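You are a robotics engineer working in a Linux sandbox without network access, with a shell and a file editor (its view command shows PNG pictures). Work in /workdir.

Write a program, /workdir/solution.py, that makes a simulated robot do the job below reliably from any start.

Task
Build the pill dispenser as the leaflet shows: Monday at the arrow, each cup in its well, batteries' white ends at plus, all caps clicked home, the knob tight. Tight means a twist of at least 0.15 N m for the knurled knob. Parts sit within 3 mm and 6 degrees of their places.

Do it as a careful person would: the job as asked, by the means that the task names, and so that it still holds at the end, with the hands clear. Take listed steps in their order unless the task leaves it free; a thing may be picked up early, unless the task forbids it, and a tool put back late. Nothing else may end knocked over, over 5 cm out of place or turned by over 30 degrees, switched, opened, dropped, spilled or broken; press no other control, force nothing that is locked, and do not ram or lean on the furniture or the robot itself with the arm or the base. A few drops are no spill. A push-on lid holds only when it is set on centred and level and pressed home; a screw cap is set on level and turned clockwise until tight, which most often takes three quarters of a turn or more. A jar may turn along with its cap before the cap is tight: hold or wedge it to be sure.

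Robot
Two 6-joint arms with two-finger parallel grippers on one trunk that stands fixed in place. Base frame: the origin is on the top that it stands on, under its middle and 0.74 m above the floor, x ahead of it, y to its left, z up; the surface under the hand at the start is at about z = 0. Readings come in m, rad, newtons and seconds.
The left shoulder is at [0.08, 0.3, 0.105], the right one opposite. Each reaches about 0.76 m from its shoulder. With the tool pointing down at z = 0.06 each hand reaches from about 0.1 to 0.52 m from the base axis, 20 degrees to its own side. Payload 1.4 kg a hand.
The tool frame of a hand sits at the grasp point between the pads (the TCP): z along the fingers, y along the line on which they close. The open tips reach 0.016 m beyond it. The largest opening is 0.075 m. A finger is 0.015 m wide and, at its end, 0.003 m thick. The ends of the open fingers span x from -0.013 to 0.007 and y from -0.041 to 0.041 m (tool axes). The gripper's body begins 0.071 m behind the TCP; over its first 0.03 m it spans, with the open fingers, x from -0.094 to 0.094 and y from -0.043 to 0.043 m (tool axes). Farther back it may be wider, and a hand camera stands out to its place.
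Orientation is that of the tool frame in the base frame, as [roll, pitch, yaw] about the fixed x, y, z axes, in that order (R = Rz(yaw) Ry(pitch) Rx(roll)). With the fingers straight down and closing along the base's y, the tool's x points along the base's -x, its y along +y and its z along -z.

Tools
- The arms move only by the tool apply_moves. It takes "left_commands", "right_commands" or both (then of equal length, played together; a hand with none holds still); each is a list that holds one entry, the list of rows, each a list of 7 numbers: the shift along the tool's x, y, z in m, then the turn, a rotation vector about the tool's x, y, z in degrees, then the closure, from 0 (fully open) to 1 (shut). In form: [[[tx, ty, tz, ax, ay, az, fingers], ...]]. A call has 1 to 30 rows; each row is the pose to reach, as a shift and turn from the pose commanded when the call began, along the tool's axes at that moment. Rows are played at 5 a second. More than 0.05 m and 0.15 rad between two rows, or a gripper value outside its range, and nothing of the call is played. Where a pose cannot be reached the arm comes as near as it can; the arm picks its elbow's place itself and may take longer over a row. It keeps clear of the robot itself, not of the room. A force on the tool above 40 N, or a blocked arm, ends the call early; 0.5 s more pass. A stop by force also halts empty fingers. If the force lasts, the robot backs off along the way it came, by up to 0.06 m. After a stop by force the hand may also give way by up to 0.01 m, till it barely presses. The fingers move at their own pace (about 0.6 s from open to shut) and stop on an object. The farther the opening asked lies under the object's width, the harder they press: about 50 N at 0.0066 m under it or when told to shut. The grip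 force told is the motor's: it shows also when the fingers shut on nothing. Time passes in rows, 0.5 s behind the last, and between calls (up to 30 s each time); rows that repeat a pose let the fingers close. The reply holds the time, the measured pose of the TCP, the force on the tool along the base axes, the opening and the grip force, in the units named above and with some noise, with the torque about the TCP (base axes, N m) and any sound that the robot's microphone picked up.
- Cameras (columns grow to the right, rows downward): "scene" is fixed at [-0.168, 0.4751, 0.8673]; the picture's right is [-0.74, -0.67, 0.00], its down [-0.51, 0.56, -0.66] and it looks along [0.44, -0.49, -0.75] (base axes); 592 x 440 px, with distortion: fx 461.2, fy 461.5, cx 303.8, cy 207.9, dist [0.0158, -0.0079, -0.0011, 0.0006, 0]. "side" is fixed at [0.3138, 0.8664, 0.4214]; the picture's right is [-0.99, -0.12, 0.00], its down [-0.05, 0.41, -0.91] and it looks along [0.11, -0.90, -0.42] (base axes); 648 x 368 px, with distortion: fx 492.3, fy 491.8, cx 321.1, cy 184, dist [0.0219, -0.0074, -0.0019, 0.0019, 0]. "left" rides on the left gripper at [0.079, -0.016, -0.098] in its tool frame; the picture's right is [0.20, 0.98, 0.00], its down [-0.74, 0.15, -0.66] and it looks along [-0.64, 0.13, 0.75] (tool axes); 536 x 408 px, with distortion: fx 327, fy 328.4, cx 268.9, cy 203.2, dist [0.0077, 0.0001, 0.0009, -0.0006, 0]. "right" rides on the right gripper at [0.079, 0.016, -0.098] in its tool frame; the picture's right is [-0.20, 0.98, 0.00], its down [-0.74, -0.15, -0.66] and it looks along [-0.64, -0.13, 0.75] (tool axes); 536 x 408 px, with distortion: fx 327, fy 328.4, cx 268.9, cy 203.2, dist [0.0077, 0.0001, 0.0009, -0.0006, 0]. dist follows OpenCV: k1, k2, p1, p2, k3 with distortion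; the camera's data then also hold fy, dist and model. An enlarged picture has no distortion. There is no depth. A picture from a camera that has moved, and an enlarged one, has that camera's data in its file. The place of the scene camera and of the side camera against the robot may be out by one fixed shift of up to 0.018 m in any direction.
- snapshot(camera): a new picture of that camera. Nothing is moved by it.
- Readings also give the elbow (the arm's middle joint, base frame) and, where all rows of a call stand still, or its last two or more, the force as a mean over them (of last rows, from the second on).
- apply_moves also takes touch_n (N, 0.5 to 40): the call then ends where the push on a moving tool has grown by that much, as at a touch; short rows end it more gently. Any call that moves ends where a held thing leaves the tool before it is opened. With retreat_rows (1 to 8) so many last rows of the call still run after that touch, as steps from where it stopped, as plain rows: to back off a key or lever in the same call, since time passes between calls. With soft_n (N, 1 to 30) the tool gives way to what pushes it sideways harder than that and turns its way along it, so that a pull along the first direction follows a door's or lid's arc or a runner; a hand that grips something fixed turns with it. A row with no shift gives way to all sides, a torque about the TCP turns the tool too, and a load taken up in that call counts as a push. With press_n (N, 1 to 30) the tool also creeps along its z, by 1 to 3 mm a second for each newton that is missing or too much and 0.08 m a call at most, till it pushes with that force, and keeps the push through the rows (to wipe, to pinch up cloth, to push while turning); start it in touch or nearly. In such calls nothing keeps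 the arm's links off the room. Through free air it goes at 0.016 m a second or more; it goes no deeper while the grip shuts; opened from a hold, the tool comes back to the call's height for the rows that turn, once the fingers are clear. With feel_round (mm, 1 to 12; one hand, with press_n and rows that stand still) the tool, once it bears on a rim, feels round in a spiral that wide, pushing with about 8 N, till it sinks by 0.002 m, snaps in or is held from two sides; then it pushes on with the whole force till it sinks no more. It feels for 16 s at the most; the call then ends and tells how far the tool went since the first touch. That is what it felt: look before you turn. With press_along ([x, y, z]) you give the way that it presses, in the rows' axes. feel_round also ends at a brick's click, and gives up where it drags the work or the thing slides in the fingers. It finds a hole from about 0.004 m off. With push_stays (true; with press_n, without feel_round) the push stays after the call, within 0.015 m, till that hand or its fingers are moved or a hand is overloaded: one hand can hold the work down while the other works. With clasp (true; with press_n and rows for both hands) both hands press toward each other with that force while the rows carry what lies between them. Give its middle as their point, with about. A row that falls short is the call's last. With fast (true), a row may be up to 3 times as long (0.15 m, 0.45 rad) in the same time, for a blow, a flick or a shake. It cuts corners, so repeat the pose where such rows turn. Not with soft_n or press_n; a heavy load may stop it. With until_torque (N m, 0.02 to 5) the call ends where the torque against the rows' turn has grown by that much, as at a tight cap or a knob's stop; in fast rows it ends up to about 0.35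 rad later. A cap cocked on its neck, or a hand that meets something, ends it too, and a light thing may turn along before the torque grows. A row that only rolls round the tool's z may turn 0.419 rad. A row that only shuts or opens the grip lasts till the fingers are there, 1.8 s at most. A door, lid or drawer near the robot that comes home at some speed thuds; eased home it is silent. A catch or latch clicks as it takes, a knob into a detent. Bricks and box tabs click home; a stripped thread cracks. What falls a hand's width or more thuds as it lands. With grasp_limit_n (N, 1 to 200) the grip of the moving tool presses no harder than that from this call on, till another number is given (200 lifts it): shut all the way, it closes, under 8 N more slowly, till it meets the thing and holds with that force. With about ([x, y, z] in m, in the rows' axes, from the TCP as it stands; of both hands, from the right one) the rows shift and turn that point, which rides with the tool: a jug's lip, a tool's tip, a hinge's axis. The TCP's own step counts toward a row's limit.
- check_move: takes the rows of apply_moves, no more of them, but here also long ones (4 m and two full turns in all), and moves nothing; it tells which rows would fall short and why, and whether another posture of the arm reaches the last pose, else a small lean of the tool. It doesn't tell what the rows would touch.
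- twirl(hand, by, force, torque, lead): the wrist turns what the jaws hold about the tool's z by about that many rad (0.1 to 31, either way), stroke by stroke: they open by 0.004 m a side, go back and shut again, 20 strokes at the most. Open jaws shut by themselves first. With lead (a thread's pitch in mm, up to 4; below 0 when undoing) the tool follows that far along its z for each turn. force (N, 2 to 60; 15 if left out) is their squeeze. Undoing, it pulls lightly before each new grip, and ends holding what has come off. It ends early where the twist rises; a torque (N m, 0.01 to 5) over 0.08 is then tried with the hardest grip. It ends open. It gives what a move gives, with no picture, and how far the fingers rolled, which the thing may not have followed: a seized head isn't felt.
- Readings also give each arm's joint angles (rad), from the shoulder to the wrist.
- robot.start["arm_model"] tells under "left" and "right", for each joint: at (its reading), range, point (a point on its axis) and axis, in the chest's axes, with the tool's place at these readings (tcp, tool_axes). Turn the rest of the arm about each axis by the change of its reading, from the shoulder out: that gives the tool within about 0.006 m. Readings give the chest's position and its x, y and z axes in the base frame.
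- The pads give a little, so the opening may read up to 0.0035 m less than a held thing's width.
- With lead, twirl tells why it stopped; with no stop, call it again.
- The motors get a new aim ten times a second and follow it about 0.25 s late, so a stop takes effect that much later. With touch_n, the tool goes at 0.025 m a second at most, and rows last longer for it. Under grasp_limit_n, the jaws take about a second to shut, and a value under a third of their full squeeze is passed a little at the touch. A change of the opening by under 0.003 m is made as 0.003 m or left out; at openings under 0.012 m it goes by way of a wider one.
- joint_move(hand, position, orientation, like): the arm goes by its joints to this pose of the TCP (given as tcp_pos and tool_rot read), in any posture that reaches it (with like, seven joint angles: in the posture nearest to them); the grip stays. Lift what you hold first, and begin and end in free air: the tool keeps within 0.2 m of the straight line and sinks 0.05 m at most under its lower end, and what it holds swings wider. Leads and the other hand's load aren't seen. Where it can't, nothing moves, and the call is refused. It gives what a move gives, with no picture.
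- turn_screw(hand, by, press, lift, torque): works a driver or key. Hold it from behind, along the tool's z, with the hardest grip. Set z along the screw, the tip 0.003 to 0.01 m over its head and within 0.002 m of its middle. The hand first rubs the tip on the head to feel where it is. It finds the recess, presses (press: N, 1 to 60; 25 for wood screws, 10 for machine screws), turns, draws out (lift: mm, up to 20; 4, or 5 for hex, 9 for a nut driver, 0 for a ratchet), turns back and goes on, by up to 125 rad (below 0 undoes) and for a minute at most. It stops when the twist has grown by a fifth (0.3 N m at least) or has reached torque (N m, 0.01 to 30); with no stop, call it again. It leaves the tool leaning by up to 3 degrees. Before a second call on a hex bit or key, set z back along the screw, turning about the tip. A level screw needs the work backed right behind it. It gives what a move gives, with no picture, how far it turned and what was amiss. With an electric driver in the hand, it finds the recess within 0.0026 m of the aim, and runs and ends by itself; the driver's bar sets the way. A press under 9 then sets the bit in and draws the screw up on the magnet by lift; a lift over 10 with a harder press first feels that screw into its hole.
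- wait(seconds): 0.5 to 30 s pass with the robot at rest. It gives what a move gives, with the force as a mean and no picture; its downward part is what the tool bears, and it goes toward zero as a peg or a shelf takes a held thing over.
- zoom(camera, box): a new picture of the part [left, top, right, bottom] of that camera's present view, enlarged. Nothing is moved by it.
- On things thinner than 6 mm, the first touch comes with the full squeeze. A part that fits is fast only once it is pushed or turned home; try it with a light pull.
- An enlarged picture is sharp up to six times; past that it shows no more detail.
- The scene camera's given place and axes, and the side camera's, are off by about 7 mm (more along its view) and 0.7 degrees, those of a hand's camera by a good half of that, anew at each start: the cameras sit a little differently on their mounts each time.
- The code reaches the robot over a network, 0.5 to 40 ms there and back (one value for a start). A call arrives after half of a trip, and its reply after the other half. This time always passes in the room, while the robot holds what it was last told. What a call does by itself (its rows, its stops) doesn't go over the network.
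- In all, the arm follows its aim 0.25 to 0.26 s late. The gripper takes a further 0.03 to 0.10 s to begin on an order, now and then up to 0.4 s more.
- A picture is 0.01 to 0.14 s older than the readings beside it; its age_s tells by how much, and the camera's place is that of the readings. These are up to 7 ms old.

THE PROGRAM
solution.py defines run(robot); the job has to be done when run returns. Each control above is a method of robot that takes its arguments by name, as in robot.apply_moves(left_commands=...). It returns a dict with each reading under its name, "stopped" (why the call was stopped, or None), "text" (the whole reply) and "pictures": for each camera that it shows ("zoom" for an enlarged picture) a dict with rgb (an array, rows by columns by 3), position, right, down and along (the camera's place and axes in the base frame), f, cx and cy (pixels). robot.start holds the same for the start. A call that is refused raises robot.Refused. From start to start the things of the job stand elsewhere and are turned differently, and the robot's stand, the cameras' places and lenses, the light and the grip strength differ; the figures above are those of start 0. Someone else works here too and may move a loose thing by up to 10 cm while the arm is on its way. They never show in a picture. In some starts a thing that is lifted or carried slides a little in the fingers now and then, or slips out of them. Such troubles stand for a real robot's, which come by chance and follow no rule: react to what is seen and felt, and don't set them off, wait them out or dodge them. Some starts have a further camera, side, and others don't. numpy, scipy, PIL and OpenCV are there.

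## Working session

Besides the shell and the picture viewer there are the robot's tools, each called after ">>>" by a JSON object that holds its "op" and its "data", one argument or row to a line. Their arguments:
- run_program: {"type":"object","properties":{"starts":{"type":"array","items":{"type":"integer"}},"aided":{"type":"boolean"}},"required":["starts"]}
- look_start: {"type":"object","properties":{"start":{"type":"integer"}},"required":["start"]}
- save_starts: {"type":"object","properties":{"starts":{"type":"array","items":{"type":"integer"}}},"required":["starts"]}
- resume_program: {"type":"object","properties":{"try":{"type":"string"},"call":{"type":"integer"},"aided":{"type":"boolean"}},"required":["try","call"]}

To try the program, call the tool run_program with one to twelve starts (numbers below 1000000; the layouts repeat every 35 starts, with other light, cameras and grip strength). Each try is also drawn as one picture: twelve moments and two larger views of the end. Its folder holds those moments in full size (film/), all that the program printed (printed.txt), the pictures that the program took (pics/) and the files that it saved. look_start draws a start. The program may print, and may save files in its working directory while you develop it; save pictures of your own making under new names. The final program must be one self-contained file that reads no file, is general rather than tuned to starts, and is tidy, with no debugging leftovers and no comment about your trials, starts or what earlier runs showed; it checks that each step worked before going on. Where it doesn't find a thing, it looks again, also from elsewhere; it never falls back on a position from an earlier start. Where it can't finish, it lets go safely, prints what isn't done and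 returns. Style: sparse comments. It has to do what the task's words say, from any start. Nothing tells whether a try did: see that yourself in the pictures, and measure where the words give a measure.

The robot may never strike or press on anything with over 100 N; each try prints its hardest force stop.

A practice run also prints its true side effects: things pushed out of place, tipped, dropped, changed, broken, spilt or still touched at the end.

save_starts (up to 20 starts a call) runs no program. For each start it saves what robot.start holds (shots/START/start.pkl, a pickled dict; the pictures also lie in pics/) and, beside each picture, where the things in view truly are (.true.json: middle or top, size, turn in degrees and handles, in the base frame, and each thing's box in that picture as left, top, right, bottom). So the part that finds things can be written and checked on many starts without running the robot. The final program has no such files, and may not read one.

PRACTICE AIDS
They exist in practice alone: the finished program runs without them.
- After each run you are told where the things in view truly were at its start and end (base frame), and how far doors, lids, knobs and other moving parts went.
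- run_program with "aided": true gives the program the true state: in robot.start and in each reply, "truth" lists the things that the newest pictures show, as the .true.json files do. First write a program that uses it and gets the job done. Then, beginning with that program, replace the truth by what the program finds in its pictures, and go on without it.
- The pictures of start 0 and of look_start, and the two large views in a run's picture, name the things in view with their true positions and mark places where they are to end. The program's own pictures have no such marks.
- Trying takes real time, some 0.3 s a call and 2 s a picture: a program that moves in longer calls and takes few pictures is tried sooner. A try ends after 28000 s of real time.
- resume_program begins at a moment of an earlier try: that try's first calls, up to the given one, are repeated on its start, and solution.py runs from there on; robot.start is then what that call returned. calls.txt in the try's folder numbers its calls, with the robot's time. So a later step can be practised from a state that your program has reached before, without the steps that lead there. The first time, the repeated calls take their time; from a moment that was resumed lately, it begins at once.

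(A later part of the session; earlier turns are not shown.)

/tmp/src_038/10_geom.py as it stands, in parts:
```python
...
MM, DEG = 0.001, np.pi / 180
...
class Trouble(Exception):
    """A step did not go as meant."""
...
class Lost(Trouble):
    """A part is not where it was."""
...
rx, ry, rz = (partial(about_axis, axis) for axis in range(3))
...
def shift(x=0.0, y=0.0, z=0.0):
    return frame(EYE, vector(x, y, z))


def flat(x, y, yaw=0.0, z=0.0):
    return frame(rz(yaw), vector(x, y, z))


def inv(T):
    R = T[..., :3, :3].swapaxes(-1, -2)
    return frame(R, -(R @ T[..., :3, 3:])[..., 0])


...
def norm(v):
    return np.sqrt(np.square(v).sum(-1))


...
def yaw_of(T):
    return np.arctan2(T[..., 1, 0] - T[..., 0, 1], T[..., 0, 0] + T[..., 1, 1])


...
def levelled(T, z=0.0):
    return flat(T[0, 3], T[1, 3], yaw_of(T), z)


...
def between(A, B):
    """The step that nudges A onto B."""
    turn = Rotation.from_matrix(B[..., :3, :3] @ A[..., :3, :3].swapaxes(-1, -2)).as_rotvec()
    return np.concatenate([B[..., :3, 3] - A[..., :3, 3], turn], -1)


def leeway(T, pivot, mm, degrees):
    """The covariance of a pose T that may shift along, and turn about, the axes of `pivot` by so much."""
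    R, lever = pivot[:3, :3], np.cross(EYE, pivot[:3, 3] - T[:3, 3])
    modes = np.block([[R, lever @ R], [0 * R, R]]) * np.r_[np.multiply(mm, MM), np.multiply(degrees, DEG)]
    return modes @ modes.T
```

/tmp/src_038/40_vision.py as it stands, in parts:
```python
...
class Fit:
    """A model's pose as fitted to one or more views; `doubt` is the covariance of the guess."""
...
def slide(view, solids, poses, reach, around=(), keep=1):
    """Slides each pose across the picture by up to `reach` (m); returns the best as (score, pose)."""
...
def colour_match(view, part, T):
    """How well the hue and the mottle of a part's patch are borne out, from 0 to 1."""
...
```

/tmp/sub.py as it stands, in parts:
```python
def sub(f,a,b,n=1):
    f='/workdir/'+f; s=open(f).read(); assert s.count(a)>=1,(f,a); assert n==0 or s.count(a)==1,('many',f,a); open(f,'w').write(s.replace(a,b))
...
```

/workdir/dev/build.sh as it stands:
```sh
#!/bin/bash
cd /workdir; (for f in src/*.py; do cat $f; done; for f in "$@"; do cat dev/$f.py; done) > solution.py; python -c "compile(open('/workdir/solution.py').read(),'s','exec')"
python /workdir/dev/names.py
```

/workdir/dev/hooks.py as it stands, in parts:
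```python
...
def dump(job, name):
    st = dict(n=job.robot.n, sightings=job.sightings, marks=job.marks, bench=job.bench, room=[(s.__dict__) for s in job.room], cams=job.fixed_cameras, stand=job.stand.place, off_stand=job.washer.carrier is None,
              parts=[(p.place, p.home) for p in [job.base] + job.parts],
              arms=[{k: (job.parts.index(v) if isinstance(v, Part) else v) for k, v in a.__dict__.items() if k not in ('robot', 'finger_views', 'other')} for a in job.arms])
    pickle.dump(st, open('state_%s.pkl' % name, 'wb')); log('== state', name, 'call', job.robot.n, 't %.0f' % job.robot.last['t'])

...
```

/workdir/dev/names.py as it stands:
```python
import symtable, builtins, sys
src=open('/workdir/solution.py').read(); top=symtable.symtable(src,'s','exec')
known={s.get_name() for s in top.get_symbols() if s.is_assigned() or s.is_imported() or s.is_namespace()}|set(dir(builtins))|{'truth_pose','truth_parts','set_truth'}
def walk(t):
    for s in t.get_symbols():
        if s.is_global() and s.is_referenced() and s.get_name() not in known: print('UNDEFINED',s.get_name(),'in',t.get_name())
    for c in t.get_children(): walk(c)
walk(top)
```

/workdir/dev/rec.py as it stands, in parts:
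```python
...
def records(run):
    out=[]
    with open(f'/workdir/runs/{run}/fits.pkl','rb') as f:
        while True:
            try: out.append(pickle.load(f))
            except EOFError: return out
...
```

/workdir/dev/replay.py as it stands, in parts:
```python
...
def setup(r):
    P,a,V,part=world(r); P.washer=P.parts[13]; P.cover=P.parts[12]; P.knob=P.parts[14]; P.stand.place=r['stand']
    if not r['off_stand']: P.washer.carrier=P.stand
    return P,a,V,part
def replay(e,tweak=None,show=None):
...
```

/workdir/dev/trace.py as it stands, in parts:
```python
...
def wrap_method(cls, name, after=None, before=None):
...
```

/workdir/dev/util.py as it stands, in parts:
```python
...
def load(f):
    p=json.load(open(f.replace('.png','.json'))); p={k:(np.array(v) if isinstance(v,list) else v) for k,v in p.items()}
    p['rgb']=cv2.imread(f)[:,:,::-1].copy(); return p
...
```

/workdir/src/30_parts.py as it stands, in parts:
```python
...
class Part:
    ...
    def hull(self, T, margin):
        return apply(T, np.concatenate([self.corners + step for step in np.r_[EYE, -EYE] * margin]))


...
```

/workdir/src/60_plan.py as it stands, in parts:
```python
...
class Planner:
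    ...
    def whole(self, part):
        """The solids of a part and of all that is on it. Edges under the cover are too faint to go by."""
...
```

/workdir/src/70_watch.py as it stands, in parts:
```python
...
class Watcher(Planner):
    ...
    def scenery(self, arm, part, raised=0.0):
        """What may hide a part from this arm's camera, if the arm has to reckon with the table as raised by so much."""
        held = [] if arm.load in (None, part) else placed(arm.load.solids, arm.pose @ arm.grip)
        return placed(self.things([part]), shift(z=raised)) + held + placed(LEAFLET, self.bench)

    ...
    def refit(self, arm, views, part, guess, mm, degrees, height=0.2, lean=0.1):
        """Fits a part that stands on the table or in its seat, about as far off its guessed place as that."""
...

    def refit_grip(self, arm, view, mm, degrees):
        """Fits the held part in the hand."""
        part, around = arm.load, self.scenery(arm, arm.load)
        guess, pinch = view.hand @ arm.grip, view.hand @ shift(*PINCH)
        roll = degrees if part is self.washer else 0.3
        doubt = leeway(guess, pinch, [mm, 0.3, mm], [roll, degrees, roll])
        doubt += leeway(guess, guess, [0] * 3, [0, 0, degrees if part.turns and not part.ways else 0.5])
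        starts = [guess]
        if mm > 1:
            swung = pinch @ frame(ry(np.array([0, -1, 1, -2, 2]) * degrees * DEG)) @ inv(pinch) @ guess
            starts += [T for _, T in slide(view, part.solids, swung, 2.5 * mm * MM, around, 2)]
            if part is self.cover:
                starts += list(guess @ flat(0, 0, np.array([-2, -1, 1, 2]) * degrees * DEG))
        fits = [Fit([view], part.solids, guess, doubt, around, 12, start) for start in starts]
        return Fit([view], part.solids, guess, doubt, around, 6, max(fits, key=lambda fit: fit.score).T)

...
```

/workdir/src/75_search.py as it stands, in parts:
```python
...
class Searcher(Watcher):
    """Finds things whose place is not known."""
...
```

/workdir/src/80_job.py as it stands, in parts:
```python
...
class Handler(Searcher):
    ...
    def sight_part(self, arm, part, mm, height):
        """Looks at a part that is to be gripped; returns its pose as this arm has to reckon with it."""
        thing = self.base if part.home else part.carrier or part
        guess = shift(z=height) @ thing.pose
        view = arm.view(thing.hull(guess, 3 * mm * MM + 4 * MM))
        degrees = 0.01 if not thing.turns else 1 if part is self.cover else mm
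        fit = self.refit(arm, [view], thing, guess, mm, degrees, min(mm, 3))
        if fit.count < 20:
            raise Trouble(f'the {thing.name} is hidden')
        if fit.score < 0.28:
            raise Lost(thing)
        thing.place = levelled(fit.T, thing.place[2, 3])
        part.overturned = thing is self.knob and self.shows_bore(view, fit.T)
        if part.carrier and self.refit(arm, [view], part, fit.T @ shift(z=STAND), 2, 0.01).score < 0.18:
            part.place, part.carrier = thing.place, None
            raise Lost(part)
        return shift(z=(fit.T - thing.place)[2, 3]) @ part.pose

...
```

```bash
cd /workdir && export OMP_NUM_THREADS=1 OPENBLAS_NUM_THREADS=1 && python - <<'EOF'
exec(open('/workdir/dev/sub.py').read())
sub('src/80_job.py','''            raise Lost(thing)
        thing.place = levelled(fit.T, thing.place[2, 3])
''','''            raise Lost(thing)
        rival = mm > 3 and thing.radius < 0.06 and self.rival(arm, thing, fit.T, degrees)
        thing.place = levelled((rival or fit).T, thing.place[2, 3])
        if rival:
            raise Trouble(f'the {thing.name} lies otherwise than it seemed')
''')
sub('src/70_watch.py','''    def refit_grip(self''','''    def rival(self, arm, part, T, degrees):
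        """A fit, if a wider view has one, that clearly beats that at T: of the part a little aside, or by quarters turned."""
        view, quarters = arm.view(part.hull(T, 0.05)), flat(0, 0, np.arange(0, 360 / (part.turns or 4), 90) * DEG)
        starts = slide(view, self.whole(part), part.pose @ quarters, 0.05, self.scenery(arm, part), 3)
        own, *fits = (self.refit(arm, [view], part, start, 3, degrees, 3) for start in [T] + [start for _, start in starts])
        better = [fit for fit in fits if fit.score > max(own.score + 0.08, 0.45) and fit.count > 0.75 * own.count
                  and colour_match(view, part, fit.T) > 0.3]
        return max(better, key=lambda fit: fit.score, default=None)

    def refit_grip(self''')
EOF
dev/build.sh; cat dev/lib.py | head -20; cat > /tmp/c.py <<'EOF'
import sys,time
__name__='x'
exec(open('/workdir/dev/replay.py').read())
rng=np.random.default_rng(0); out=[]
for d in sorted(sum([glob.glob('/workdir/runs/%s_*'%p) for p in sys.argv[1].split(',')],[])):
    if not os.path.exists(d+'/fits.pkl'): continue
    for r in records(os.path.basename(d)):
        if r['kind']=='refit' and r['args'][1]==6 and len(r['views'])==1:
            k={1:'battery',2:'battery',3:'lens',4:'hatch',5:'wheel',13:'cover',14:'washer',15:'knob',16:'lid','washer stand':'stand'}.get(r['part'],'cup')
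            P,a,V,thing=setup(r); g=r['args'][0]; a.view=lambda pts: V[0]
            if thing.radius>0.06: continue
            f0=P.refit(a,V,thing,g,*r['args'][1:])
            if f0.score<0.28: continue
            trials=[(0,0)]+([] if k=='cup' else [(20,0),(20,0),(30,0),(30,0),(45,0)])+[(4,90)]*2*(k=='hatch')+[(4,180)]*(k=='battery')
            for dist,turn in trials:
                s=shift(*rz(rng.uniform(0,6.283))[:,0]*dist*MM)
                thing.place=g if dist==0 else s@levelled(f0.T,g[2,3])@flat(0,0,turn*DEG)
                f=P.refit(a,V,thing,thing.place,*r['args'][1:])
                good=lambda f: norm((f.T-f0.T)[:3,3])<4*MM and (not thing.turns or abs((yaw_of(inv(f0.T)@f.T)*thing.turns+np.pi)%(2*np.pi)-np.pi)<0.3)
                if f.score<0.28 or f.count<20: res='lost'
                else:
                    t0=time.process_time(); rv=P.rival(a,thing,f.T,r['args'][2])
                    res=('ok' if good(f) else 'WRONG') if rv is None else ('fixed' if good(rv) else 'switched') if not good(f) else 'FALSE'
                    if res in('FALSE','WRONG','switched'): print(res,k,os.path.basename(d),r['n'],dist,turn,'%.2f %.2f'%(f0.score,f.score),((f.T-f0.T)[:3,3]/MM).round(1),rv and (round(rv.score,2),((rv.T-f0.T)[:3,3]/MM).round(1)),'cm %.2f'%colour_match(V[0],thing,f0.T),flush=True)
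                out.append((k,dist,turn,res))
pickle.dump(out,open('/tmp/c_%s.pkl'%sys.argv[1],'wb'))
EOF
rm /tmp/c_*.pkl; timeout 550 python /tmp/c.py 041 & timeout 550 python /tmp/c.py 042; wait; python - <<'EOF'
import pickle,glob,collections
o=sum([pickle.load(open(f,'rb')) for f in glob.glob('/tmp/c_*.pkl')],[])
for key in sorted({x[:3] for x in o}): print(key,dict(collections.Counter(x[3] for x in o if x[:3]==key)))
EOF
```

```text
import sys,os; sys.path.insert(0,'/workdir/dev')
import pickle,glob,json,time
for f in sorted(glob.glob('/workdir/src/*.py')): exec(compile(open(f).read(),f,'exec'))
np.set_printoptions(precision=3,suppress=True,linewidth=200)
from mont import mont
from util import load,rect
def draw(view,fits,scale=1):
    im=cv2.resize(view.rgb[:,:,::-1],None,fx=scale,fy=scale,interpolation=cv2.INTER_CUBIC).copy()
    cs,_=cv2.findContours(cv2.resize(view.hidden,None,fx=scale,fy=scale,interpolation=cv2.INTER_NEAREST),cv2.RETR_LIST,cv2.CHAIN_APPROX_SIMPLE); cv2.drawContours(im,cs,-1,(255,128,0),1)
    for f in fits:
        for e in f.edges:
            if e.view is not view: continue
            w=e.misses(f.T,1.5)[1]
            for p,k in zip(view.pixel(apply(f.T,e.local)),w):
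                cv2.circle(im,tuple(np.round(((p+0.5)*scale-0.5)*16).astype(int)),16,(0,255,0) if k>0.4 else (255,0,255),-1,cv2.LINE_AA,4)
    return im
FING=np.array([(x,y,z) for xs,ys,z in (((-9,5),(-0.5,4),17),((-30,11),(-0.5,12),-20),((-75,17),(-0.5,33),-62)) for x in xs for y in ys])*MM
def cover_fingers(view,hand,gap,pad=2.5*MM):
    for s in (-1,1):
        pts=(FING+[0,gap/2,0])*[1,s,1]
WRONG battery 041_start142 97 20 0 0.66 0.36 [-7.9  4.1 -0.9] None cm 0.97
WRONG battery 041_start142 97 30 0 0.66 0.31 [12.6 -5.6 -4.2] None cm 0.97
WRONG battery 041_start142 176 20 0 0.74 0.38 [ 7.5  7.3 -1.4] None cm 0.93
WRONG battery 042_start149 185 30 0 0.80 0.38 [ 7.9 -4.6  0.5] None cm 0.89
WRONG hatch 042_start149 490 20 0 0.72 0.33 [-4.7  0.2  0.2] None cm 1.00
WRONG battery 041_start143 138 20 0 0.80 0.51 [ 0.8  0.6 -6. ] None cm 1.00
WRONG battery 041_start143 138 20 0 0.80 0.68 [ 0.   4.8 -7.4] None cm 1.00
WRONG hatch 042_start149 555 30 0 0.72 0.33 [-3.8  6.5 -0.2] None cm 1.00
WRONG lens 041_start143 312 30 0 0.71 0.29 [16.6  4.4 -7.4] None cm 0.94
WRONG stand 041_start143 1266 30 0 0.84 0.28 [ 8.8 -2.  -0.1] None cm 1.00
WRONG battery 042_start164 98 20 0 0.63 0.45 [ 1.3 -0.9 -6.5] None cm 1.00
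WRONG battery 041_start148 166 20 0 0.79 0.41 [ 3.9  8.7 -1.8] None cm 0.97
WRONG battery 041_start148 166 30 0 0.79 0.37 [ -5.1 -10.4  -0.6] None cm 0.97
WRONG battery 042_start164 169 30 0 0.77 0.36 [ 8.5 -7.7  1. ] None cm 0.99
WRONG battery 041_start148 247 20 0 0.58 0.28 [ 8.7 -1.2  0.9] None cm 0.86
WRONG stand 042_start164 1186 30 0 0.75 0.30 [-8.5 -4.4 -0.2] None cm 1.00
WRONG stand 042_start164 1186 30 0 0.75 0.30 [-8.9 -4.6 -0.1] None cm 1.00
WRONG battery 041_start150 94 30 0 0.60 0.42 [ 4.4 -0.6 -4. ] None cm 0.83
WRONG battery 041_start150 94 4 180 0.60 0.53 [18.  -0.6 -1.8] None cm 0.83
WRONG lid 042_start164 1566 30 0 0.71 0.30 [  6.2 -13.4   0.1] None cm 0.10
WRONG battery 042_start165 91 20 0 0.63 0.59 [ 4.3 -1.6 -4.8] None cm 0.97
WRONG battery 041_start150 236 30 0 0.80 0.42 [ 4.8 -8.6 -1.5] None cm 1.00
WRONG battery 041_start150 236 30 0 0.80 0.39 [-7.1 11.6 -1.9] None cm 1.00
WRONG battery 041_start151 111 20 0 0.76 0.49 [ 3.6 -4.2 -2. ] None cm 0.99
WRONG battery 041_start151 111 20 0 0.76 0.72 [-1.   1.9  4.1] None cm 0.99
switched battery 041_start151 111 30 0 0.76 0.44 [-18.8  19.4   4.4] (np.float64(0.84), array([-11.3,  10.3,  -1.8])) cm 0.99
WRONG battery 041_start151 111 4 180 0.76 0.50 [-7.   6.2 -1.7] None cm 0.99
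WRONG battery 041_start151 175 20 0 0.79 0.48 [ 0.3  2.5 -5.2] None cm 0.95
WRONG battery 041_start151 175 30 0 0.79 0.42 [ 1.9  6.6 -4. ] None cm 0.95
WRONG battery 041_start151 248 20 0 0.76 0.46 [-0.2  6.7 -1.3] None cm 0.94
WRONG battery 042_start166 268 30 0 0.76 0.38 [  2.7 -15.3  -5.1] None cm 1.00
WRONG hatch 041_start151 482 20 0 0.69 0.31 [ 3.3 -5.4 -0.4] None cm 1.00
WRONG hatch 041_start151 482 20 0 0.69 0.31 [ 3.3 -5.4 -0.4] None cm 1.00
WRONG hatch 042_start166 439 20 0 0.61 0.33 [ -2.9  -2.6 -12.4] None cm 1.00
WRONG hatch 042_start166 439 20 0 0.61 0.36 [  1.4  -3.7 -10.9] None cm 1.00
WRONG hatch 042_start166 439 30 0 0.61 0.36 [-6.7  2.6 -0.1] None cm 1.00
WRONG hatch 042_start166 439 4 90 0.61 0.51 [  0.4  -1.9 -18.8] None cm 1.00
WRONG lid 041_start151 1688 20 0 0.77 0.36 [-2.9  7.2 -0.5] None cm 1.00
WRONG lid 041_start151 1688 20 0 0.77 0.35 [ 3.7 -7.5 -0.5] None cm 1.00
WRONG lid 042_start166 1632 20 0 0.73 0.43 [ 3.2  6.  -9.9] None cm 1.00
WRONG battery 041_start152 99 20 0 0.78 0.47 [-3.6 -5.  -2. ] None cm 0.77
WRONG lid 042_start166 1632 30 0 0.73 0.43 [  4.    7.5 -12.3] None cm 1.00
WRONG battery 041_start152 99 20 0 0.78 0.40 [-6.2 -8.7 -2.8] None cm 0.77
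WRONG battery 041_start152 99 30 0 0.78 0.46 [-3.7 -5.4 -1.1] None cm 0.77
WRONG battery 041_start152 172 30 0 0.78 0.45 [-5.8 -5.4  1. ] None cm 0.95
WRONG battery 042_start167 191 30 0 0.72 0.39 [ 4.2  0.1 -5.4] None cm 1.00
WRONG stand 041_start152 1221 20 0 0.83 0.36 [-6.1 -2.  -3. ] None cm 1.00
WRONG battery 041_start154 172 20 0 0.68 0.34 [-9.7  6.  -0.5] None cm 0.98
WRONG battery 042_start168 174 20 0 0.88 0.50 [-0.1 -4.5  1. ] None cm 0.97
WRONG battery 041_start154 172 30 0 0.68 0.40 [-13.4   9.7  -7.6] None cm 0.98
WRONG battery 042_start168 174 30 0 0.88 0.46 [-0.4 10.3  1.5] None cm 0.97
WRONG knob 041_start154 1372 30 0 0.61 0.38 [ 2.7  2.2 -4.5] None cm 0.89
WRONG lid 042_start168 1508 20 0 0.80 0.41 [ 4.  -2.4 -0.3] None cm 0.74
WRONG battery 041_start156 152 30 0 0.82 0.44 [-8.3 -1.6  1.7] None cm 0.92
switched battery 041_start156 228 45 0 0.64 0.31 [ 5.6 27.5 -4.9] (np.float64(0.49), array([ 4.7, 21.6, -6.8])) cm 0.66
WRONG battery 042_start169 345 30 0 0.72 0.39 [ 9.4 -6.1 -4.2] None cm 0.99
WRONG stand 042_start169 1467 20 0 0.73 0.30 [-5.  -3.3 -4.3] None cm 1.00
WRONG battery 041_start159 199 30 0 0.88 0.43 [ 6.4  9.5 -0.7] None cm 1.00
WRONG battery 042_start170 159 30 0 0.75 0.36 [-8.2 -4.7 -0. ] None cm 0.74
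WRONG battery 042_start170 240 20 0 0.85 0.45 [ 6.   1.5 -0.8] None cm 0.93
WRONG battery 042_start170 240 30 0 0.85 0.37 [12.   2.8  0.2] None cm 0.93
FALSE lid 041_start159 1906 20 0 0.76 0.59 [-2.  -1.5  2.8] (np.float64(0.75), array([ 0.2,  0.4, -0.5])) cm 0.72
WRONG lid 041_start159 1906 20 0 0.76 0.41 [ 2.9 -3.6 -0.8] None cm 0.72
WRONG battery 041_start161 93 20 0 0.62 0.38 [-3.  -3.2  0.5] None cm 0.93
WRONG battery 041_start161 170 30 0 0.72 0.33 [-9.3 -4.4  0.6] None cm 0.96
WRONG lid 042_start170 1671 20 0 0.76 0.39 [ 1.7  8.9 -5.8] None cm 0.91
WRONG battery 041_start161 198 20 0 0.72 0.44 [ 3.8 -6.6 -3.2] None cm 0.87
WRONG battery 042_start171 131 30 0 0.67 0.36 [-9.3 15.1 -6.1] None cm 1.00
WRONG battery 041_start161 269 30 0 0.84 0.50 [ 5.5  0.  -0.2] None cm 0.94
WRONG hatch 041_start161 436 20 0 0.65 0.34 [-2.4  7.1 -0.7] None cm 1.00
WRONG hatch 041_start161 436 20 0 0.65 0.34 [-2.4  7.1 -0.7] None cm 1.00
WRONG battery 042_start171 240 30 0 0.73 0.32 [-3.7  8.9  2.1] None cm 0.91
WRONG hatch 042_start171 464 30 0 0.58 0.29 [ 8.5  2.8 -0.4] None cm 1.00
WRONG battery 041_start162 181 30 0 0.85 0.52 [-2.3  9.3  1.3] None cm 0.91
WRONG battery 042_start172 87 20 0 0.61 0.62 [ 5.2 -2.7 -7.3] None cm 0.91
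WRONG battery 042_start172 235 30 0 0.83 0.38 [-5.5 -9.5  0.1] None cm 0.98
WRONG hatch 042_start172 428 20 0 0.82 0.37 [ 6.6 -2.   0.3] None cm 1.00
switched battery 041_start163 177 45 0 0.82 0.35 [ 18.3 -23.5  -3.1] (np.float64(0.48), array([ 11.1, -14.4,  -3.3])) cm 0.99
WRONG battery 042_start173 318 20 0 0.72 0.43 [-0.9 -5.2 -2.2] None cm 0.97
switched battery 042_start173 318 45 0 0.72 0.61 [64.1 20.8  3.4] (np.float64(0.75), array([ 1.6,  3.1, -5.1])) cm 0.97
switched battery 042_start173 318 4 180 0.72 0.49 [ 0.9  1.8 -3.7] (np.float64(0.75), array([ 1.5,  2.9, -4.8])) cm 0.97
WRONG stand 041_start163 1155 20 0 0.87 0.31 [-3.2 -8.4 -0.7] None cm 1.00
WRONG stand 041_start163 1155 30 0 0.87 0.33 [ 4.   8.7 -0.5] None cm 1.00
WRONG knob 042_start173 1402 20 0 0.68 0.43 [ 3.8  3.9 -4.1] None cm 0.95
WRONG knob 042_start173 1402 30 0 0.68 0.40 [ 5.4  5.7 -6.1] None cm 0.95
WRONG hatch 042_start174 326 20 0 0.71 0.29 [-3.3 -6.8 -0.2] None cm 1.00
('battery', 0, 0) {'ok': 59}
('battery', 4, 180) {'fixed': 56, 'switched': 1, 'WRONG': 2}
('battery', 20, 0) {'ok': 91, 'lost': 5, 'WRONG': 21, 'fixed': 1}
('battery', 30, 0) {'lost': 63, 'WRONG': 25, 'fixed': 27, 'ok': 2, 'switched': 1}
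('battery', 45, 0) {'lost': 52, 'fixed': 4, 'switched': 3}
('cup', 0, 0) {'ok': 175}
('hatch', 0, 0) {'ok': 30}
('hatch', 4, 90) {'fixed': 57, 'WRONG': 1, 'lost': 2}
('hatch', 20, 0) {'ok': 45, 'WRONG': 9, 'lost': 2, 'fixed': 4}
('hatch', 30, 0) {'lost': 30, 'fixed': 23, 'WRONG': 3, 'ok': 4}
('hatch', 45, 0) {'lost': 27, 'fixed': 3}
('knob', 0, 0) {'ok': 29}
('knob', 20, 0) {'ok': 57, 'WRONG': 1}
('knob', 30, 0) {'lost': 50, 'ok': 6, 'WRONG': 2}
('knob', 45, 0) {'lost': 29}
('lens', 0, 0) {'ok': 27}
('lens', 20, 0) {'ok': 51, 'lost': 3}
('lens', 30, 0) {'lost': 47, 'ok': 6, 'WRONG': 1}
('lens', 45, 0) {'lost': 27}
('lid', 0, 0) {'ok': 26}
('lid', 20, 0) {'lost': 6, 'ok': 38, 'WRONG': 6, 'fixed': 1, 'FALSE': 1}
('lid', 30, 0) {'fixed': 16, 'lost': 32, 'WRONG': 2, 'ok': 2}
('lid', 45, 0) {'lost': 26}
('stand', 0, 0) {'ok': 24}
('stand', 20, 0) {'ok': 38, 'lost': 7, 'WRONG': 3}
('stand', 30, 0) {'lost': 42, 'WRONG': 4, 'fixed': 1, 'ok': 1}
('stand', 45, 0) {'lost': 23, 'fixed': 1}
('washer', 0, 0) {'ok': 1}
('washer', 20, 0) {'ok': 1, 'lost': 1}
('washer', 30, 0) {'lost': 2}
('washer', 45, 0) {'lost': 1}
```

```bash
cd /workdir && export OMP_NUM_THREADS=1 OPENBLAS_NUM_THREADS=1 && python - <<'EOF'
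exec(open('/workdir/dev/sub.py').read())
sub('src/80_job.py','''        rival = mm > 3 and thing.radius < 0.06 and self.rival(arm, thing, fit.T, degrees)
        thing.place = levelled((rival or fit).T, thing.place[2, 3])
        if rival:
            raise Trouble(f'the {thing.name} lies otherwise than it seemed')
''','''        if mm > 3 and thing.radius < 0.06:
            fit = self.rival(arm, thing, fit.T, degrees) or fit
        thing.place = levelled(fit.T, thing.place[2, 3])
        if norm((fit.T - guess)[:2, 3]) > 0.03 or abs(yaw_of(inv(guess) @ fit.T)) > 45 * DEG:
            raise Trouble(f'the {thing.name} lies otherwise than it seemed')
''')
s=open('src/70_watch.py').read(); a=s.index('    def rival('); b=s.index('    def refit_grip(')
s=s[:a]+'''    def rival(self, arm, part, T, degrees):
        """A fit, if a wider view has one, that clearly beats that at T: of the part a little aside, or by quarters turned."""
        view, solids, around = arm.view(part.hull(T, 0.05)), self.whole(part), self.scenery(arm, part)
        own = Fit([view], solids, T, leeway(T, T, [0.05] * 3, [0.05] * 3), around, 3)
        quarters = part.pose @ flat(0, 0, np.arange(0, 360 / (part.turns or 4), 90) * DEG)
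        fits = [self.refit(arm, [view], part, start, 3, degrees, 3) for _, start in slide(view, solids, quarters, 0.05, around, 3)]
        better = [fit for fit in fits if fit.score > max(own.score + 0.08, 0.45) and fit.count > 0.75 * own.count
                  and colour_match(view, part, fit.T) > 0.3]
        return max(better, key=lambda fit: fit.score, default=None)

'''+s[b:]
open('src/70_watch.py','w').write(s)
EOF
dev/build.sh; rm /tmp/c_*.pkl; sed -i "s/if res in('FALSE','WRONG','switched')/if res in('WRONG','switched') or res=='FALSE' and (dist==0 or not good(rv))/" /tmp/c.py; timeout 550 python /tmp/c.py 041 & timeout 550 python /tmp/c.py 042; wait; python - <<'EOF'
import pickle,glob,collections
o=sum([pickle.load(open(f,'rb')) for f in glob.glob('/tmp/c_*.pkl')],[])
for key in sorted({x[:3] for x in o}): print(key,dict(collections.Counter(x[3] for x in o if x[:3]==key)))
EOF
```

```text
WRONG lens 041_start143 312 30 0 0.71 0.29 [16.6  4.4 -7.4] None cm 0.94
WRONG lid 042_start164 1566 30 0 0.71 0.30 [  6.2 -13.4   0.1] None cm 0.10
WRONG battery 042_start165 91 20 0 0.63 0.59 [ 4.3 -1.6 -4.8] None cm 0.97
WRONG battery 041_start151 111 20 0 0.76 0.72 [-1.   1.9  4.1] None cm 0.99
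switched battery 041_start151 111 30 0 0.76 0.44 [-18.8  19.4   4.4] (np.float64(0.84), array([-11.3,  10.3,  -1.8])) cm 0.99
switched battery 041_start151 111 4 180 0.76 0.50 [-7.   6.2 -1.7] (np.float64(0.81), array([-11.3,  10.1,  -2.2])) cm 0.99
WRONG hatch 042_start166 439 4 90 0.61 0.51 [  0.4  -1.9 -18.8] None cm 1.00
switched battery 041_start156 228 45 0 0.64 0.31 [ 5.6 27.5 -4.9] (np.float64(0.49), array([ 4.7, 21.6, -6.8])) cm 0.66
WRONG battery 042_start172 87 20 0 0.61 0.62 [ 5.2 -2.7 -7.3] None cm 0.91
switched battery 041_start163 177 45 0 0.82 0.35 [ 18.3 -23.5  -3.1] (np.float64(0.48), array([ 11.1, -14.4,  -3.3])) cm 0.99
switched battery 042_start173 318 20 0 0.72 0.43 [-0.9 -5.2 -2.2] (np.float64(0.75), array([ 1.5,  3. , -4.9])) cm 0.97
FALSE hatch 041_start163 329 0 0 0.65 0.65 [0. 0. 0.] (np.float64(0.77), array([-0.1,  0.3, -0.3])) cm 1.00
switched battery 042_start173 318 45 0 0.72 0.61 [64.1 20.8  3.4] (np.float64(0.75), array([ 1.6,  3.1, -5.1])) cm 0.97
switched battery 042_start173 318 4 180 0.72 0.49 [ 0.9  1.8 -3.7] (np.float64(0.75), array([ 1.5,  2.9, -4.8])) cm 0.97
('battery', 0, 0) {'ok': 59}
('battery', 4, 180) {'fixed': 57, 'switched': 2}
('battery', 20, 0) {'ok': 91, 'lost': 5, 'fixed': 18, 'WRONG': 3, 'switched': 1}
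('battery', 30, 0) {'lost': 63, 'fixed': 52, 'FALSE': 1, 'switched': 1, 'ok': 1}
('battery', 45, 0) {'lost': 52, 'fixed': 4, 'switched': 3}
('cup', 0, 0) {'ok': 175}
('hatch', 0, 0) {'ok': 29, 'FALSE': 1}
('hatch', 4, 90) {'fixed': 57, 'WRONG': 1, 'lost': 2}
('hatch', 20, 0) {'FALSE': 3, 'ok': 42, 'fixed': 13, 'lost': 2}
('hatch', 30, 0) {'lost': 30, 'fixed': 26, 'ok': 4}
('hatch', 45, 0) {'lost': 27, 'fixed': 3}
('knob', 0, 0) {'ok': 29}
('knob', 20, 0) {'ok': 55, 'fixed': 1, 'FALSE': 2}
('knob', 30, 0) {'lost': 50, 'ok': 6, 'fixed': 2}
('knob', 45, 0) {'lost': 29}
('lens', 0, 0) {'ok': 27}
('lens', 20, 0) {'ok': 51, 'lost': 3}
('lens', 30, 0) {'lost': 47, 'ok': 6, 'WRONG': 1}
('lens', 45, 0) {'lost': 27}
('lid', 0, 0) {'ok': 26}
('lid', 20, 0) {'lost': 6, 'FALSE': 7, 'ok': 32, 'fixed': 7}
('lid', 30, 0) {'fixed': 17, 'lost': 32, 'WRONG': 1, 'FALSE': 1, 'ok': 1}
('lid', 45, 0) {'lost': 26}
('stand', 0, 0) {'ok': 24}
('stand', 20, 0) {'ok': 36, 'lost': 7, 'fixed': 3, 'FALSE': 2}
('stand', 30, 0) {'lost': 42, 'fixed': 5, 'ok': 1}
('stand', 45, 0) {'lost': 23, 'fixed': 1}
('washer', 0, 0) {'ok': 1}
('washer', 20, 0) {'ok': 1, 'lost': 1}
('washer', 30, 0) {'lost': 2}
('washer', 45, 0) {'lost': 1}
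```

```bash
cd /workdir && cat dev/x9.py; cat dev/cfg.py; cat > dev/mislead.py <<'EOF'

_survey = Searcher.survey
def survey(job):
    _survey(job)
    log('hatch yaw %.0f' % (yaw_of(job.parts[3].place) / DEG))
    job.parts[0].place = job.parts[0].place @ flat(0, 0, np.pi)
    job.parts[1].place = job.parts[1].place @ shift(0, 0.028)
    job.parts[2].place = job.parts[2].place @ shift(0.018, 0.008)
    job.parts[3].place = job.parts[3].place @ flat(0, 0, np.pi / 2)
Searcher.survey = survey
EOF
cat >> dev/trace.py <<'EOF'
def t_rival(job, r, arm, part, T, degrees):
    if r: log('  %d rival %s %.2f n %d' % (job.robot.n, part.name, r.score, r.count), fmt(between(T, r.T)))
wrap_method(Watcher, 'rival', t_rival)
EOF
echo "WHICH=[0,1,2,3]" > dev/cfg.py; dev/build.sh truthmap hooks trace x9 mislead cfg
```

```text
def note_trouble(self, e, **k): log('!!', repr(e), '>'.join(x.name for x in traceback.extract_tb(e.__traceback__) if x.name != 'g'), 'call', self.robot.n)
wrap_method(Job, 'recover', before=note_trouble)
_follow = Arm.follow
def follow(arm, poses, **k):
    _follow(arm, poses, **k)
    if 'until_torque' in k: log('  stroke', arm.robot.n, len(poses), fmt(between(poses[-1], arm.pose)), (arm.aim - arm.q)[5] / DEG, arm.robot.last[arm.hand + '_torque'], arm.cut_short)
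Arm.follow = follow
_persist = Job.persist
def persist(job, step, *parts):
    if RESUME and step == job.survey:
        undump(job, RESUME); [a.take(job.robot.start) for a in job.arms]; return
    if parts and job.parts.index(parts[0]) not in WHICH: return
    r = _persist(job, step, *parts)
    if r: note_trouble(job, r); log('GAVE UP')
    elif step == job.survey: report(job); dump(job, 'survey')
    elif parts: log('  done', true_rel(job, parts[0])); dump(job, str(job.parts.index(parts[0])) + 't' * (step == job.tighten))
    return r
Job.persist = persist
_run = run
def run(robot):
    try: _run(Spy(robot))
    except Exception: log(traceback.format_exc()); print('CRASH')
    log('END real %.0f cpu %.0f' % (time.time() - T0, time.process_time()))
RESUME = None; WHICH = range(16)

def report(job):
    log('bench', job.bench[:2, 3] / MM, yaw_of(job.bench) / DEG, len(job.marks))
    tr = truth_parts(job, job.robot.start.get('truth', []))
    for p in [job.base] + job.parts:
        c = [truth_pose(t) for q, t in tr if q.name == p.name]
        log('  ', p.name, None if p.pose is None else fmt(min((between(T, p.pose) for T in c), key=lambda d: norm(d[:3]))) if c else p.pose[:2, 3])
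WHICH = []
```

>>> {"op": "run_program", "data": {
  "starts": [178,186,209]
}}

```text
start 178: the program ran to its end; ended at 553 s after 801 calls; force stops 0; side effects: none; picture: runs/046_start178/film.png
truly, at the start (base frame, m): dispenser base middle [0.342, -0.369, 0.05], turned 89.0 degrees; monday dose cup middle [0.263, -0.61, 0.016], turned 76.0 degrees; tuesday dose cup middle [0.091, -0.458, 0.016], turned 46.0 degrees; wednesday dose cup middle [0.254, -0.714, 0.016], turned 46.0 degrees; thursday dose cup middle [0.362, -0.535, 0.016], turned -65.0 degrees; friday dose cup middle [0.1, -0.58, 0.016], turned -163.0 degrees; saturday dose cup middle [0.252, -0.785, 0.016], turned -138.0 degrees; sunday dose cup middle [0.26, -0.507, 0.016], turned -108.0 degrees; cup wheel middle [0.351, -0.154, 0.015], turned 93.0 degrees; dispenser cover middle [0.487, -0.748, 0.029], turned -93.0 degrees; cover washer middle [0.44, -0.544, 0.013], turned -103.0 degrees; dispenser battery middle [0.536, -0.047, 0.007], turned -150.0 degrees; dispenser battery middle [0.176, -0.013, 0.007], turned 104.0 degrees; battery hatch middle [0.067, -0.144, 0.011], turned -130.0 degrees; alarm lens middle [0.534, 0.027, 0.012], turned -67.0 degrees; window lid middle [0.267, 0.074, 0.012], turned 154.0 degrees
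truly, at the end (base frame, m): dispenser base middle [0.342, -0.369, 0.05], turned 88.0 degrees; monday dose cup middle [0.263, -0.61, 0.016], turned 76.0 degrees; tuesday dose cup middle [0.091, -0.458, 0.016], turned 46.0 degrees; wednesday dose cup middle [0.254, -0.714, 0.016], turned 46.0 degrees; thursday dose cup middle [0.362, -0.535, 0.016], turned -65.0 degrees; friday dose cup middle [0.1, -0.58, 0.016], turned -163.0 degrees; saturday dose cup middle [0.252, -0.785, 0.016], turned -138.0 degrees; sunday dose cup middle [0.26, -0.507, 0.016], turned -108.0 degrees; cup wheel middle [0.351, -0.154, 0.015], turned 93.0 degrees; dispenser cover middle [0.487, -0.748, 0.029], turned -93.0 degrees; cover washer middle [0.44, -0.544, 0.013], turned -103.0 degrees; dispenser battery middle [0.452, -0.408, 0.037], turned 88.0 degrees; dispenser battery middle [0.423, -0.407, 0.037], turned 89.0 degrees; battery hatch middle [0.437, -0.408, 0.038], turned -91.0 degrees; alarm lens middle [0.426, -0.322, 0.04], turned -169.0 degrees; peg board middle [0.235, 0.6, 0.009], turned -90.0 degrees

start 186: the program ran to its end; ended at 198 s after 661 calls; force stops 0; side effects: none; picture: runs/046_start186/film.png
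truly, at the start (base frame, m): dispenser base middle [0.36, -0.386, 0.05], turned -90.0 degrees; monday dose cup middle [0.305, -0.627, 0.016], turned -55.0 degrees; tuesday dose cup middle [0.129, -0.434, 0.016], turned 179.0 degrees; wednesday dose cup middle [0.26, -0.7, 0.016], turned 7.0 degrees; thursday dose cup middle [0.377, -0.539, 0.016], turned -105.0 degrees; friday dose cup middle [0.089, -0.553, 0.016], turned 2.0 degrees; saturday dose cup middle [0.36, -0.708, 0.016], turned 177.0 degrees; sunday dose cup middle [0.361, -0.6, 0.016], turned -74.0 degrees; cup wheel middle [0.39, -0.145, 0.015], turned -32.0 degrees; dispenser cover middle [0.516, -0.699, 0.029], turned 100.0 degrees; cover washer middle [0.452, -0.526, 0.013], turned -89.0 degrees; dispenser battery middle [0.147, -0.305, 0.007], turned -45.0 degrees; dispenser battery middle [0.174, -0.418, 0.007], turned -90.0 degrees; battery hatch middle [0.069, -0.135, 0.011], turned 117.0 degrees; alarm lens middle [0.517, 0.042, 0.012], turned 155.0 degrees; knurled knob middle [0.585, 0.035, 0.01], turned -19.0 degrees
truly, at the end (base frame, m): dispenser base middle [0.36, -0.386, 0.05], turned -90.0 degrees; monday dose cup middle [0.305, -0.627, 0.016], turned -55.0 degrees; tuesday dose cup middle [0.129, -0.434, 0.016], turned 179.0 degrees; wednesday dose cup middle [0.26, -0.7, 0.016], turned 7.0 degrees; thursday dose cup middle [0.377, -0.539, 0.016], turned -105.0 degrees; friday dose cup middle [0.089, -0.553, 0.016], turned 2.0 degrees; saturday dose cup middle [0.36, -0.708, 0.016], turned 177.0 degrees; sunday dose cup middle [0.361, -0.6, 0.016], turned -74.0 degrees; cup wheel middle [0.39, -0.145, 0.015], turned -32.0 degrees; dispenser cover middle [0.516, -0.699,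 0.029], turned 100.0 degrees; cover washer middle [0.452, -0.526, 0.013], turned -89.0 degrees; dispenser battery middle [0.147, -0.305, 0.007], turned -45.0 degrees; dispenser battery middle [0.279, -0.349, 0.037], turned -90.0 degrees; battery hatch middle [0.069, -0.135, 0.011], turned 117.0 degrees; alarm lens middle [0.517, 0.042, 0.012], turned 155.0 degrees; window lid middle [0.271, 0.085, 0.012], turned -65.0 degrees
Gave up, as no grip reaches the battery. Not done: fit the battery, fit the alarm lens, fit the battery hatch, fit the cup wheel, fit the Wednesday cup, fit the Tuesday cup, fit the Monday cup, fit the Sunday cup, fit the Saturday cup, fit the Friday cup, fit the Thursday cup, fit the cover, fit the washer, fit the knob, tighten the knob, fit the window lid

start 209: the program ran to its end; ended at 357 s after 444 calls; force stops 0; side effects: none; picture: runs/046_start209/film.png
truly, at the start (base frame, m): dispenser base middle [0.366, 0.095, 0.05], turned -95.0 degrees; monday dose cup middle [0.3, -0.133, 0.016], turned -26.0 degrees; tuesday dose cup middle [0.221, -0.205, 0.016], turned 110.0 degrees; wednesday dose cup middle [0.365, -0.271, 0.016], turned 161.0 degrees; thursday dose cup middle [0.381, -0.078, 0.016], turned -105.0 degrees; friday dose cup middle [0.257, -0.042, 0.016], turned 99.0 degrees; saturday dose cup middle [0.285, -0.236, 0.016], turned -87.0 degrees; sunday dose cup middle [0.319, -0.057, 0.016], turned 18.0 degrees; cup wheel middle [0.364, 0.312, 0.015], turned -83.0 degrees; dispenser cover middle [0.531, -0.267, 0.029], turned 121.0 degrees; cover washer middle [0.466, -0.059, 0.013], turned -111.0 degrees; dispenser battery middle [0.219, 0.451, 0.007], turned -143.0 degrees; dispenser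 battery middle [0.236, 0.545, 0.007], turned 137.0 degrees; battery hatch middle [0.163, -0.025, 0.011], turned 64.0 degrees; alarm lens middle [0.201, 0.35, 0.012], turned 160.0 degrees; window lid middle [0.541, 0.442, 0.012], turned 5.0 degrees
truly, at the end (base frame, m): dispenser base middle [0.366, 0.095, 0.05], turned -95.0 degrees; monday dose cup middle [0.3, -0.133, 0.016], turned -26.0 degrees; tuesday dose cup middle [0.221, -0.205, 0.016], turned 110.0 degrees; wednesday dose cup middle [0.365, -0.271, 0.016], turned 161.0 degrees; thursday dose cup middle [0.381, -0.078, 0.016], turned -105.0 degrees; friday dose cup middle [0.257, -0.042, 0.016], turned 99.0 degrees; saturday dose cup middle [0.285, -0.236, 0.016], turned -87.0 degrees; sunday dose cup middle [0.319, -0.057, 0.016], turned 18.0 degrees; cup wheel middle [0.364, 0.312, 0.015], turned -83.0 degrees; dispenser cover middle [0.531, -0.267, 0.029], turned 121.0 degrees; cover washer middle [0.466, -0.059, 0.013], turned -111.0 degrees; dispenser battery middle [0.259, 0.139, 0.038], turned -95.0 degrees; dispenser battery middle [0.288, 0.137, 0.037], turned -95.0 degrees; battery hatch middle [0.273, 0.138, 0.038], turned 86.0 degrees; alarm lens middle [0.281, 0.051, 0.04], turned 56.0 degrees; window lid middle [0.541, 0.442, 0.012], turned 5.0 degrees
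```

```bash
cd /workdir; for s in 178 186 209; do echo "=== $s"; grep -E "^##|^!!|rival|hatch yaw|found|done|GAVE|END|put down" runs/046_start$s/log.txt | cut -c1-170; done; sed -n '/^bench/,/== state/p' runs/046_start178/log.txt
```

```text
=== 178
  found base [ 0.31 -0.39] call 13
!! Trouble('the base is not seen well enough') persist>survey>survey>calibrate call 58
  found base [ 0.31 -0.34] call 110
hatch yaw 50
## battery right tilt 6 shunned 0 final True call 191 t 246 real 525 cpu 94
  196 rival battery 0.85 n 94 [ -0.2   1.1  -0.4 |  0.0 -0.1 179.9]
!! Trouble('the battery lies otherwise than it seemed') persist>fit_in>set_in>fetch>grasp>sight_part call 196
## battery right tilt -10 shunned 1 final True call 198 t 254 real 539 cpu 95
  done 
## battery right tilt 28 shunned 0 final True call 318 t 305 real 680 cpu 98
!! InVain("the battery doesn't go in") persist>fit_in>set_in>insert call 487
  put down at [ 0.49 -0.05] call 522
## battery right tilt 12 shunned 1 final True call 524 t 412 real 970 cpu 104
!! Lost('the battery is not where it was') persist>fit_in>set_in>fetch>grasp>sight_part call 540
  found battery [ 0.46 -0.06] call 548
## battery right tilt 12 shunned 1 final True call 550 t 423 real 995 cpu 106
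  done 
## alarm lens right tilt 36 shunned 0 final True call 632 t 462 real 1093 cpu 109
  done 
## battery hatch right tilt 0 shunned 0 final True call 718 t 506 real 1200 cpu 111
  done 
END real 1319 cpu 114
=== 186
  found base [ 0.39 -0.41] call 8
hatch yaw 27
## battery right tilt 20 shunned 0 final True call 73 t 121 real 275 cpu 68
  78 rival battery 0.85 n 111 [ -0.1  -1.0  -0.3 |  0.0 -0.0 -179.9]
!! Trouble('the battery lies otherwise than it seemed') persist>fit_in>set_in>fetch>grasp>sight_part call 78
## battery right tilt -10 shunned 1 final True call 80 t 130 real 293 cpu 72
  done 
## makeshift battery right [  3.3 -17.3  20.7 |  4.0 17.5  -0.0] yaw -69 (np.float64(0.030266131625857198), 0.014) shunned 93 call 248
!! NoWay('no clear way') persist>fit_in>set_in>fetch>take_anyhow>grasp>travel>route call 249
!! NoWay('no grip reaches the battery') persist>fit_in>set_in>fetch>take_anyhow>makeshift_move call 652
!! NoWay('no grip reaches the battery') persist>fit_in>set_in>fetch>take_anyhow>makeshift_move call 661
!! NoWay('no grip reaches the battery') persist>fit_in>set_in>fetch>take_anyhow>makeshift_move call 661
!! NoWay('no grip reaches the battery') persist>fit_in>set_in>fetch>take_anyhow>makeshift_move call 661
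!! NoWay('no grip reaches the battery') persist>fit_in>set_in>fetch>take_anyhow>makeshift_move call 661
!! NoWay('no grip reaches the battery') persist>fit_in>set_in>fetch>take_anyhow>makeshift_move call 661
!! NoWay('no grip reaches the battery') persist>fit_in>set_in>fetch>take_anyhow>makeshift_move call 661
!! NoWay('no grip reaches the battery') persist>fit_in>set_in>fetch>take_anyhow>makeshift_move call 661
!! NoWay('no grip reaches the battery') persist>fit_in>set_in>fetch>take_anyhow>makeshift_move call 661
!! NoWay('no grip reaches the battery') persist>fit_in>set_in>fetch>take_anyhow>makeshift_move call 661
!! NoWay('no grip reaches the battery') persist>fit_in>set_in>fetch>take_anyhow>makeshift_move call 661
!! NoWay('no grip reaches the battery') persist>fit_in>set_in>fetch>take_anyhow>makeshift_move call 661
!! NoWay('no grip reaches the battery') persist>fit_in>set_in>fetch>take_anyhow>makeshift_move call 661
GAVE UP
END real 884 cpu 160
=== 209
  found base [0.4  0.09] call 8
hatch yaw 154
## battery left tilt 6 shunned 0 final True call 112 t 179 real 377 cpu 82
  117 rival battery 0.84 n 97 [-12.2  11.5   1.0 | -0.0 -0.0 -179.9]
!! Trouble('the battery lies otherwise than it seemed') persist>fit_in>set_in>fetch>grasp>sight_part call 117
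## battery left tilt 12 shunned 1 final True call 119 t 188 real 389 cpu 83
  done 
## battery left tilt -10 shunned 0 final True call 194 t 231 real 503 cpu 85
  199 rival battery 0.89 n 85 [-13.0 -10.0   0.3 |  0.0 -0.1   0.1]
  done 
## alarm lens left tilt 6 shunned 0 final True call 272 t 270 real 606 cpu 88
  done 
## battery hatch left tilt 6 shunned 0 final True call 352 t 310 real 712 cpu 90
  357 rival battery hatch 0.75 n 172 [ -5.6  -1.8   1.5 |  0.1  0.1  90.0]
!! Trouble('the battery hatch lies otherwise than it seemed') persist>fit_in>set_in>fetch>grasp>sight_part call 357
## battery hatch left tilt 6 shunned 1 final True call 359 t 311 real 719 cpu 91
  364 rival battery hatch 0.78 n 163 [  0.4   0.2  -0.1 |  0.3 -0.2   0.1]
  done 
END real 840 cpu 93
bench [ 502.35 -357.5 ] -2.8320251636496 1
   base [ 0.3  -0.37]
   battery [ 0.18 -0.01]
   battery [ 0.57 -0.03]
   alarm lens [0.56 0.04]
   battery hatch [ 0.07 -0.14]
   cup wheel [ 0.35 -0.15]
   Wednesday cup [ 0.25 -0.72]
   Tuesday cup [ 0.09 -0.46]
   Monday cup [ 0.26 -0.61]
   Sunday cup [ 0.26 -0.51]
   Saturday cup [ 0.25 -0.79]
   Friday cup [ 0.1  -0.58]
   Thursday cup [ 0.36 -0.54]
   cover [ 0.49 -0.75]
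   washer [ 0.44 -0.54]
   knob [ 0.33 -0.01]
   window lid [0.27 0.08]
== state survey call 189 t 246
```

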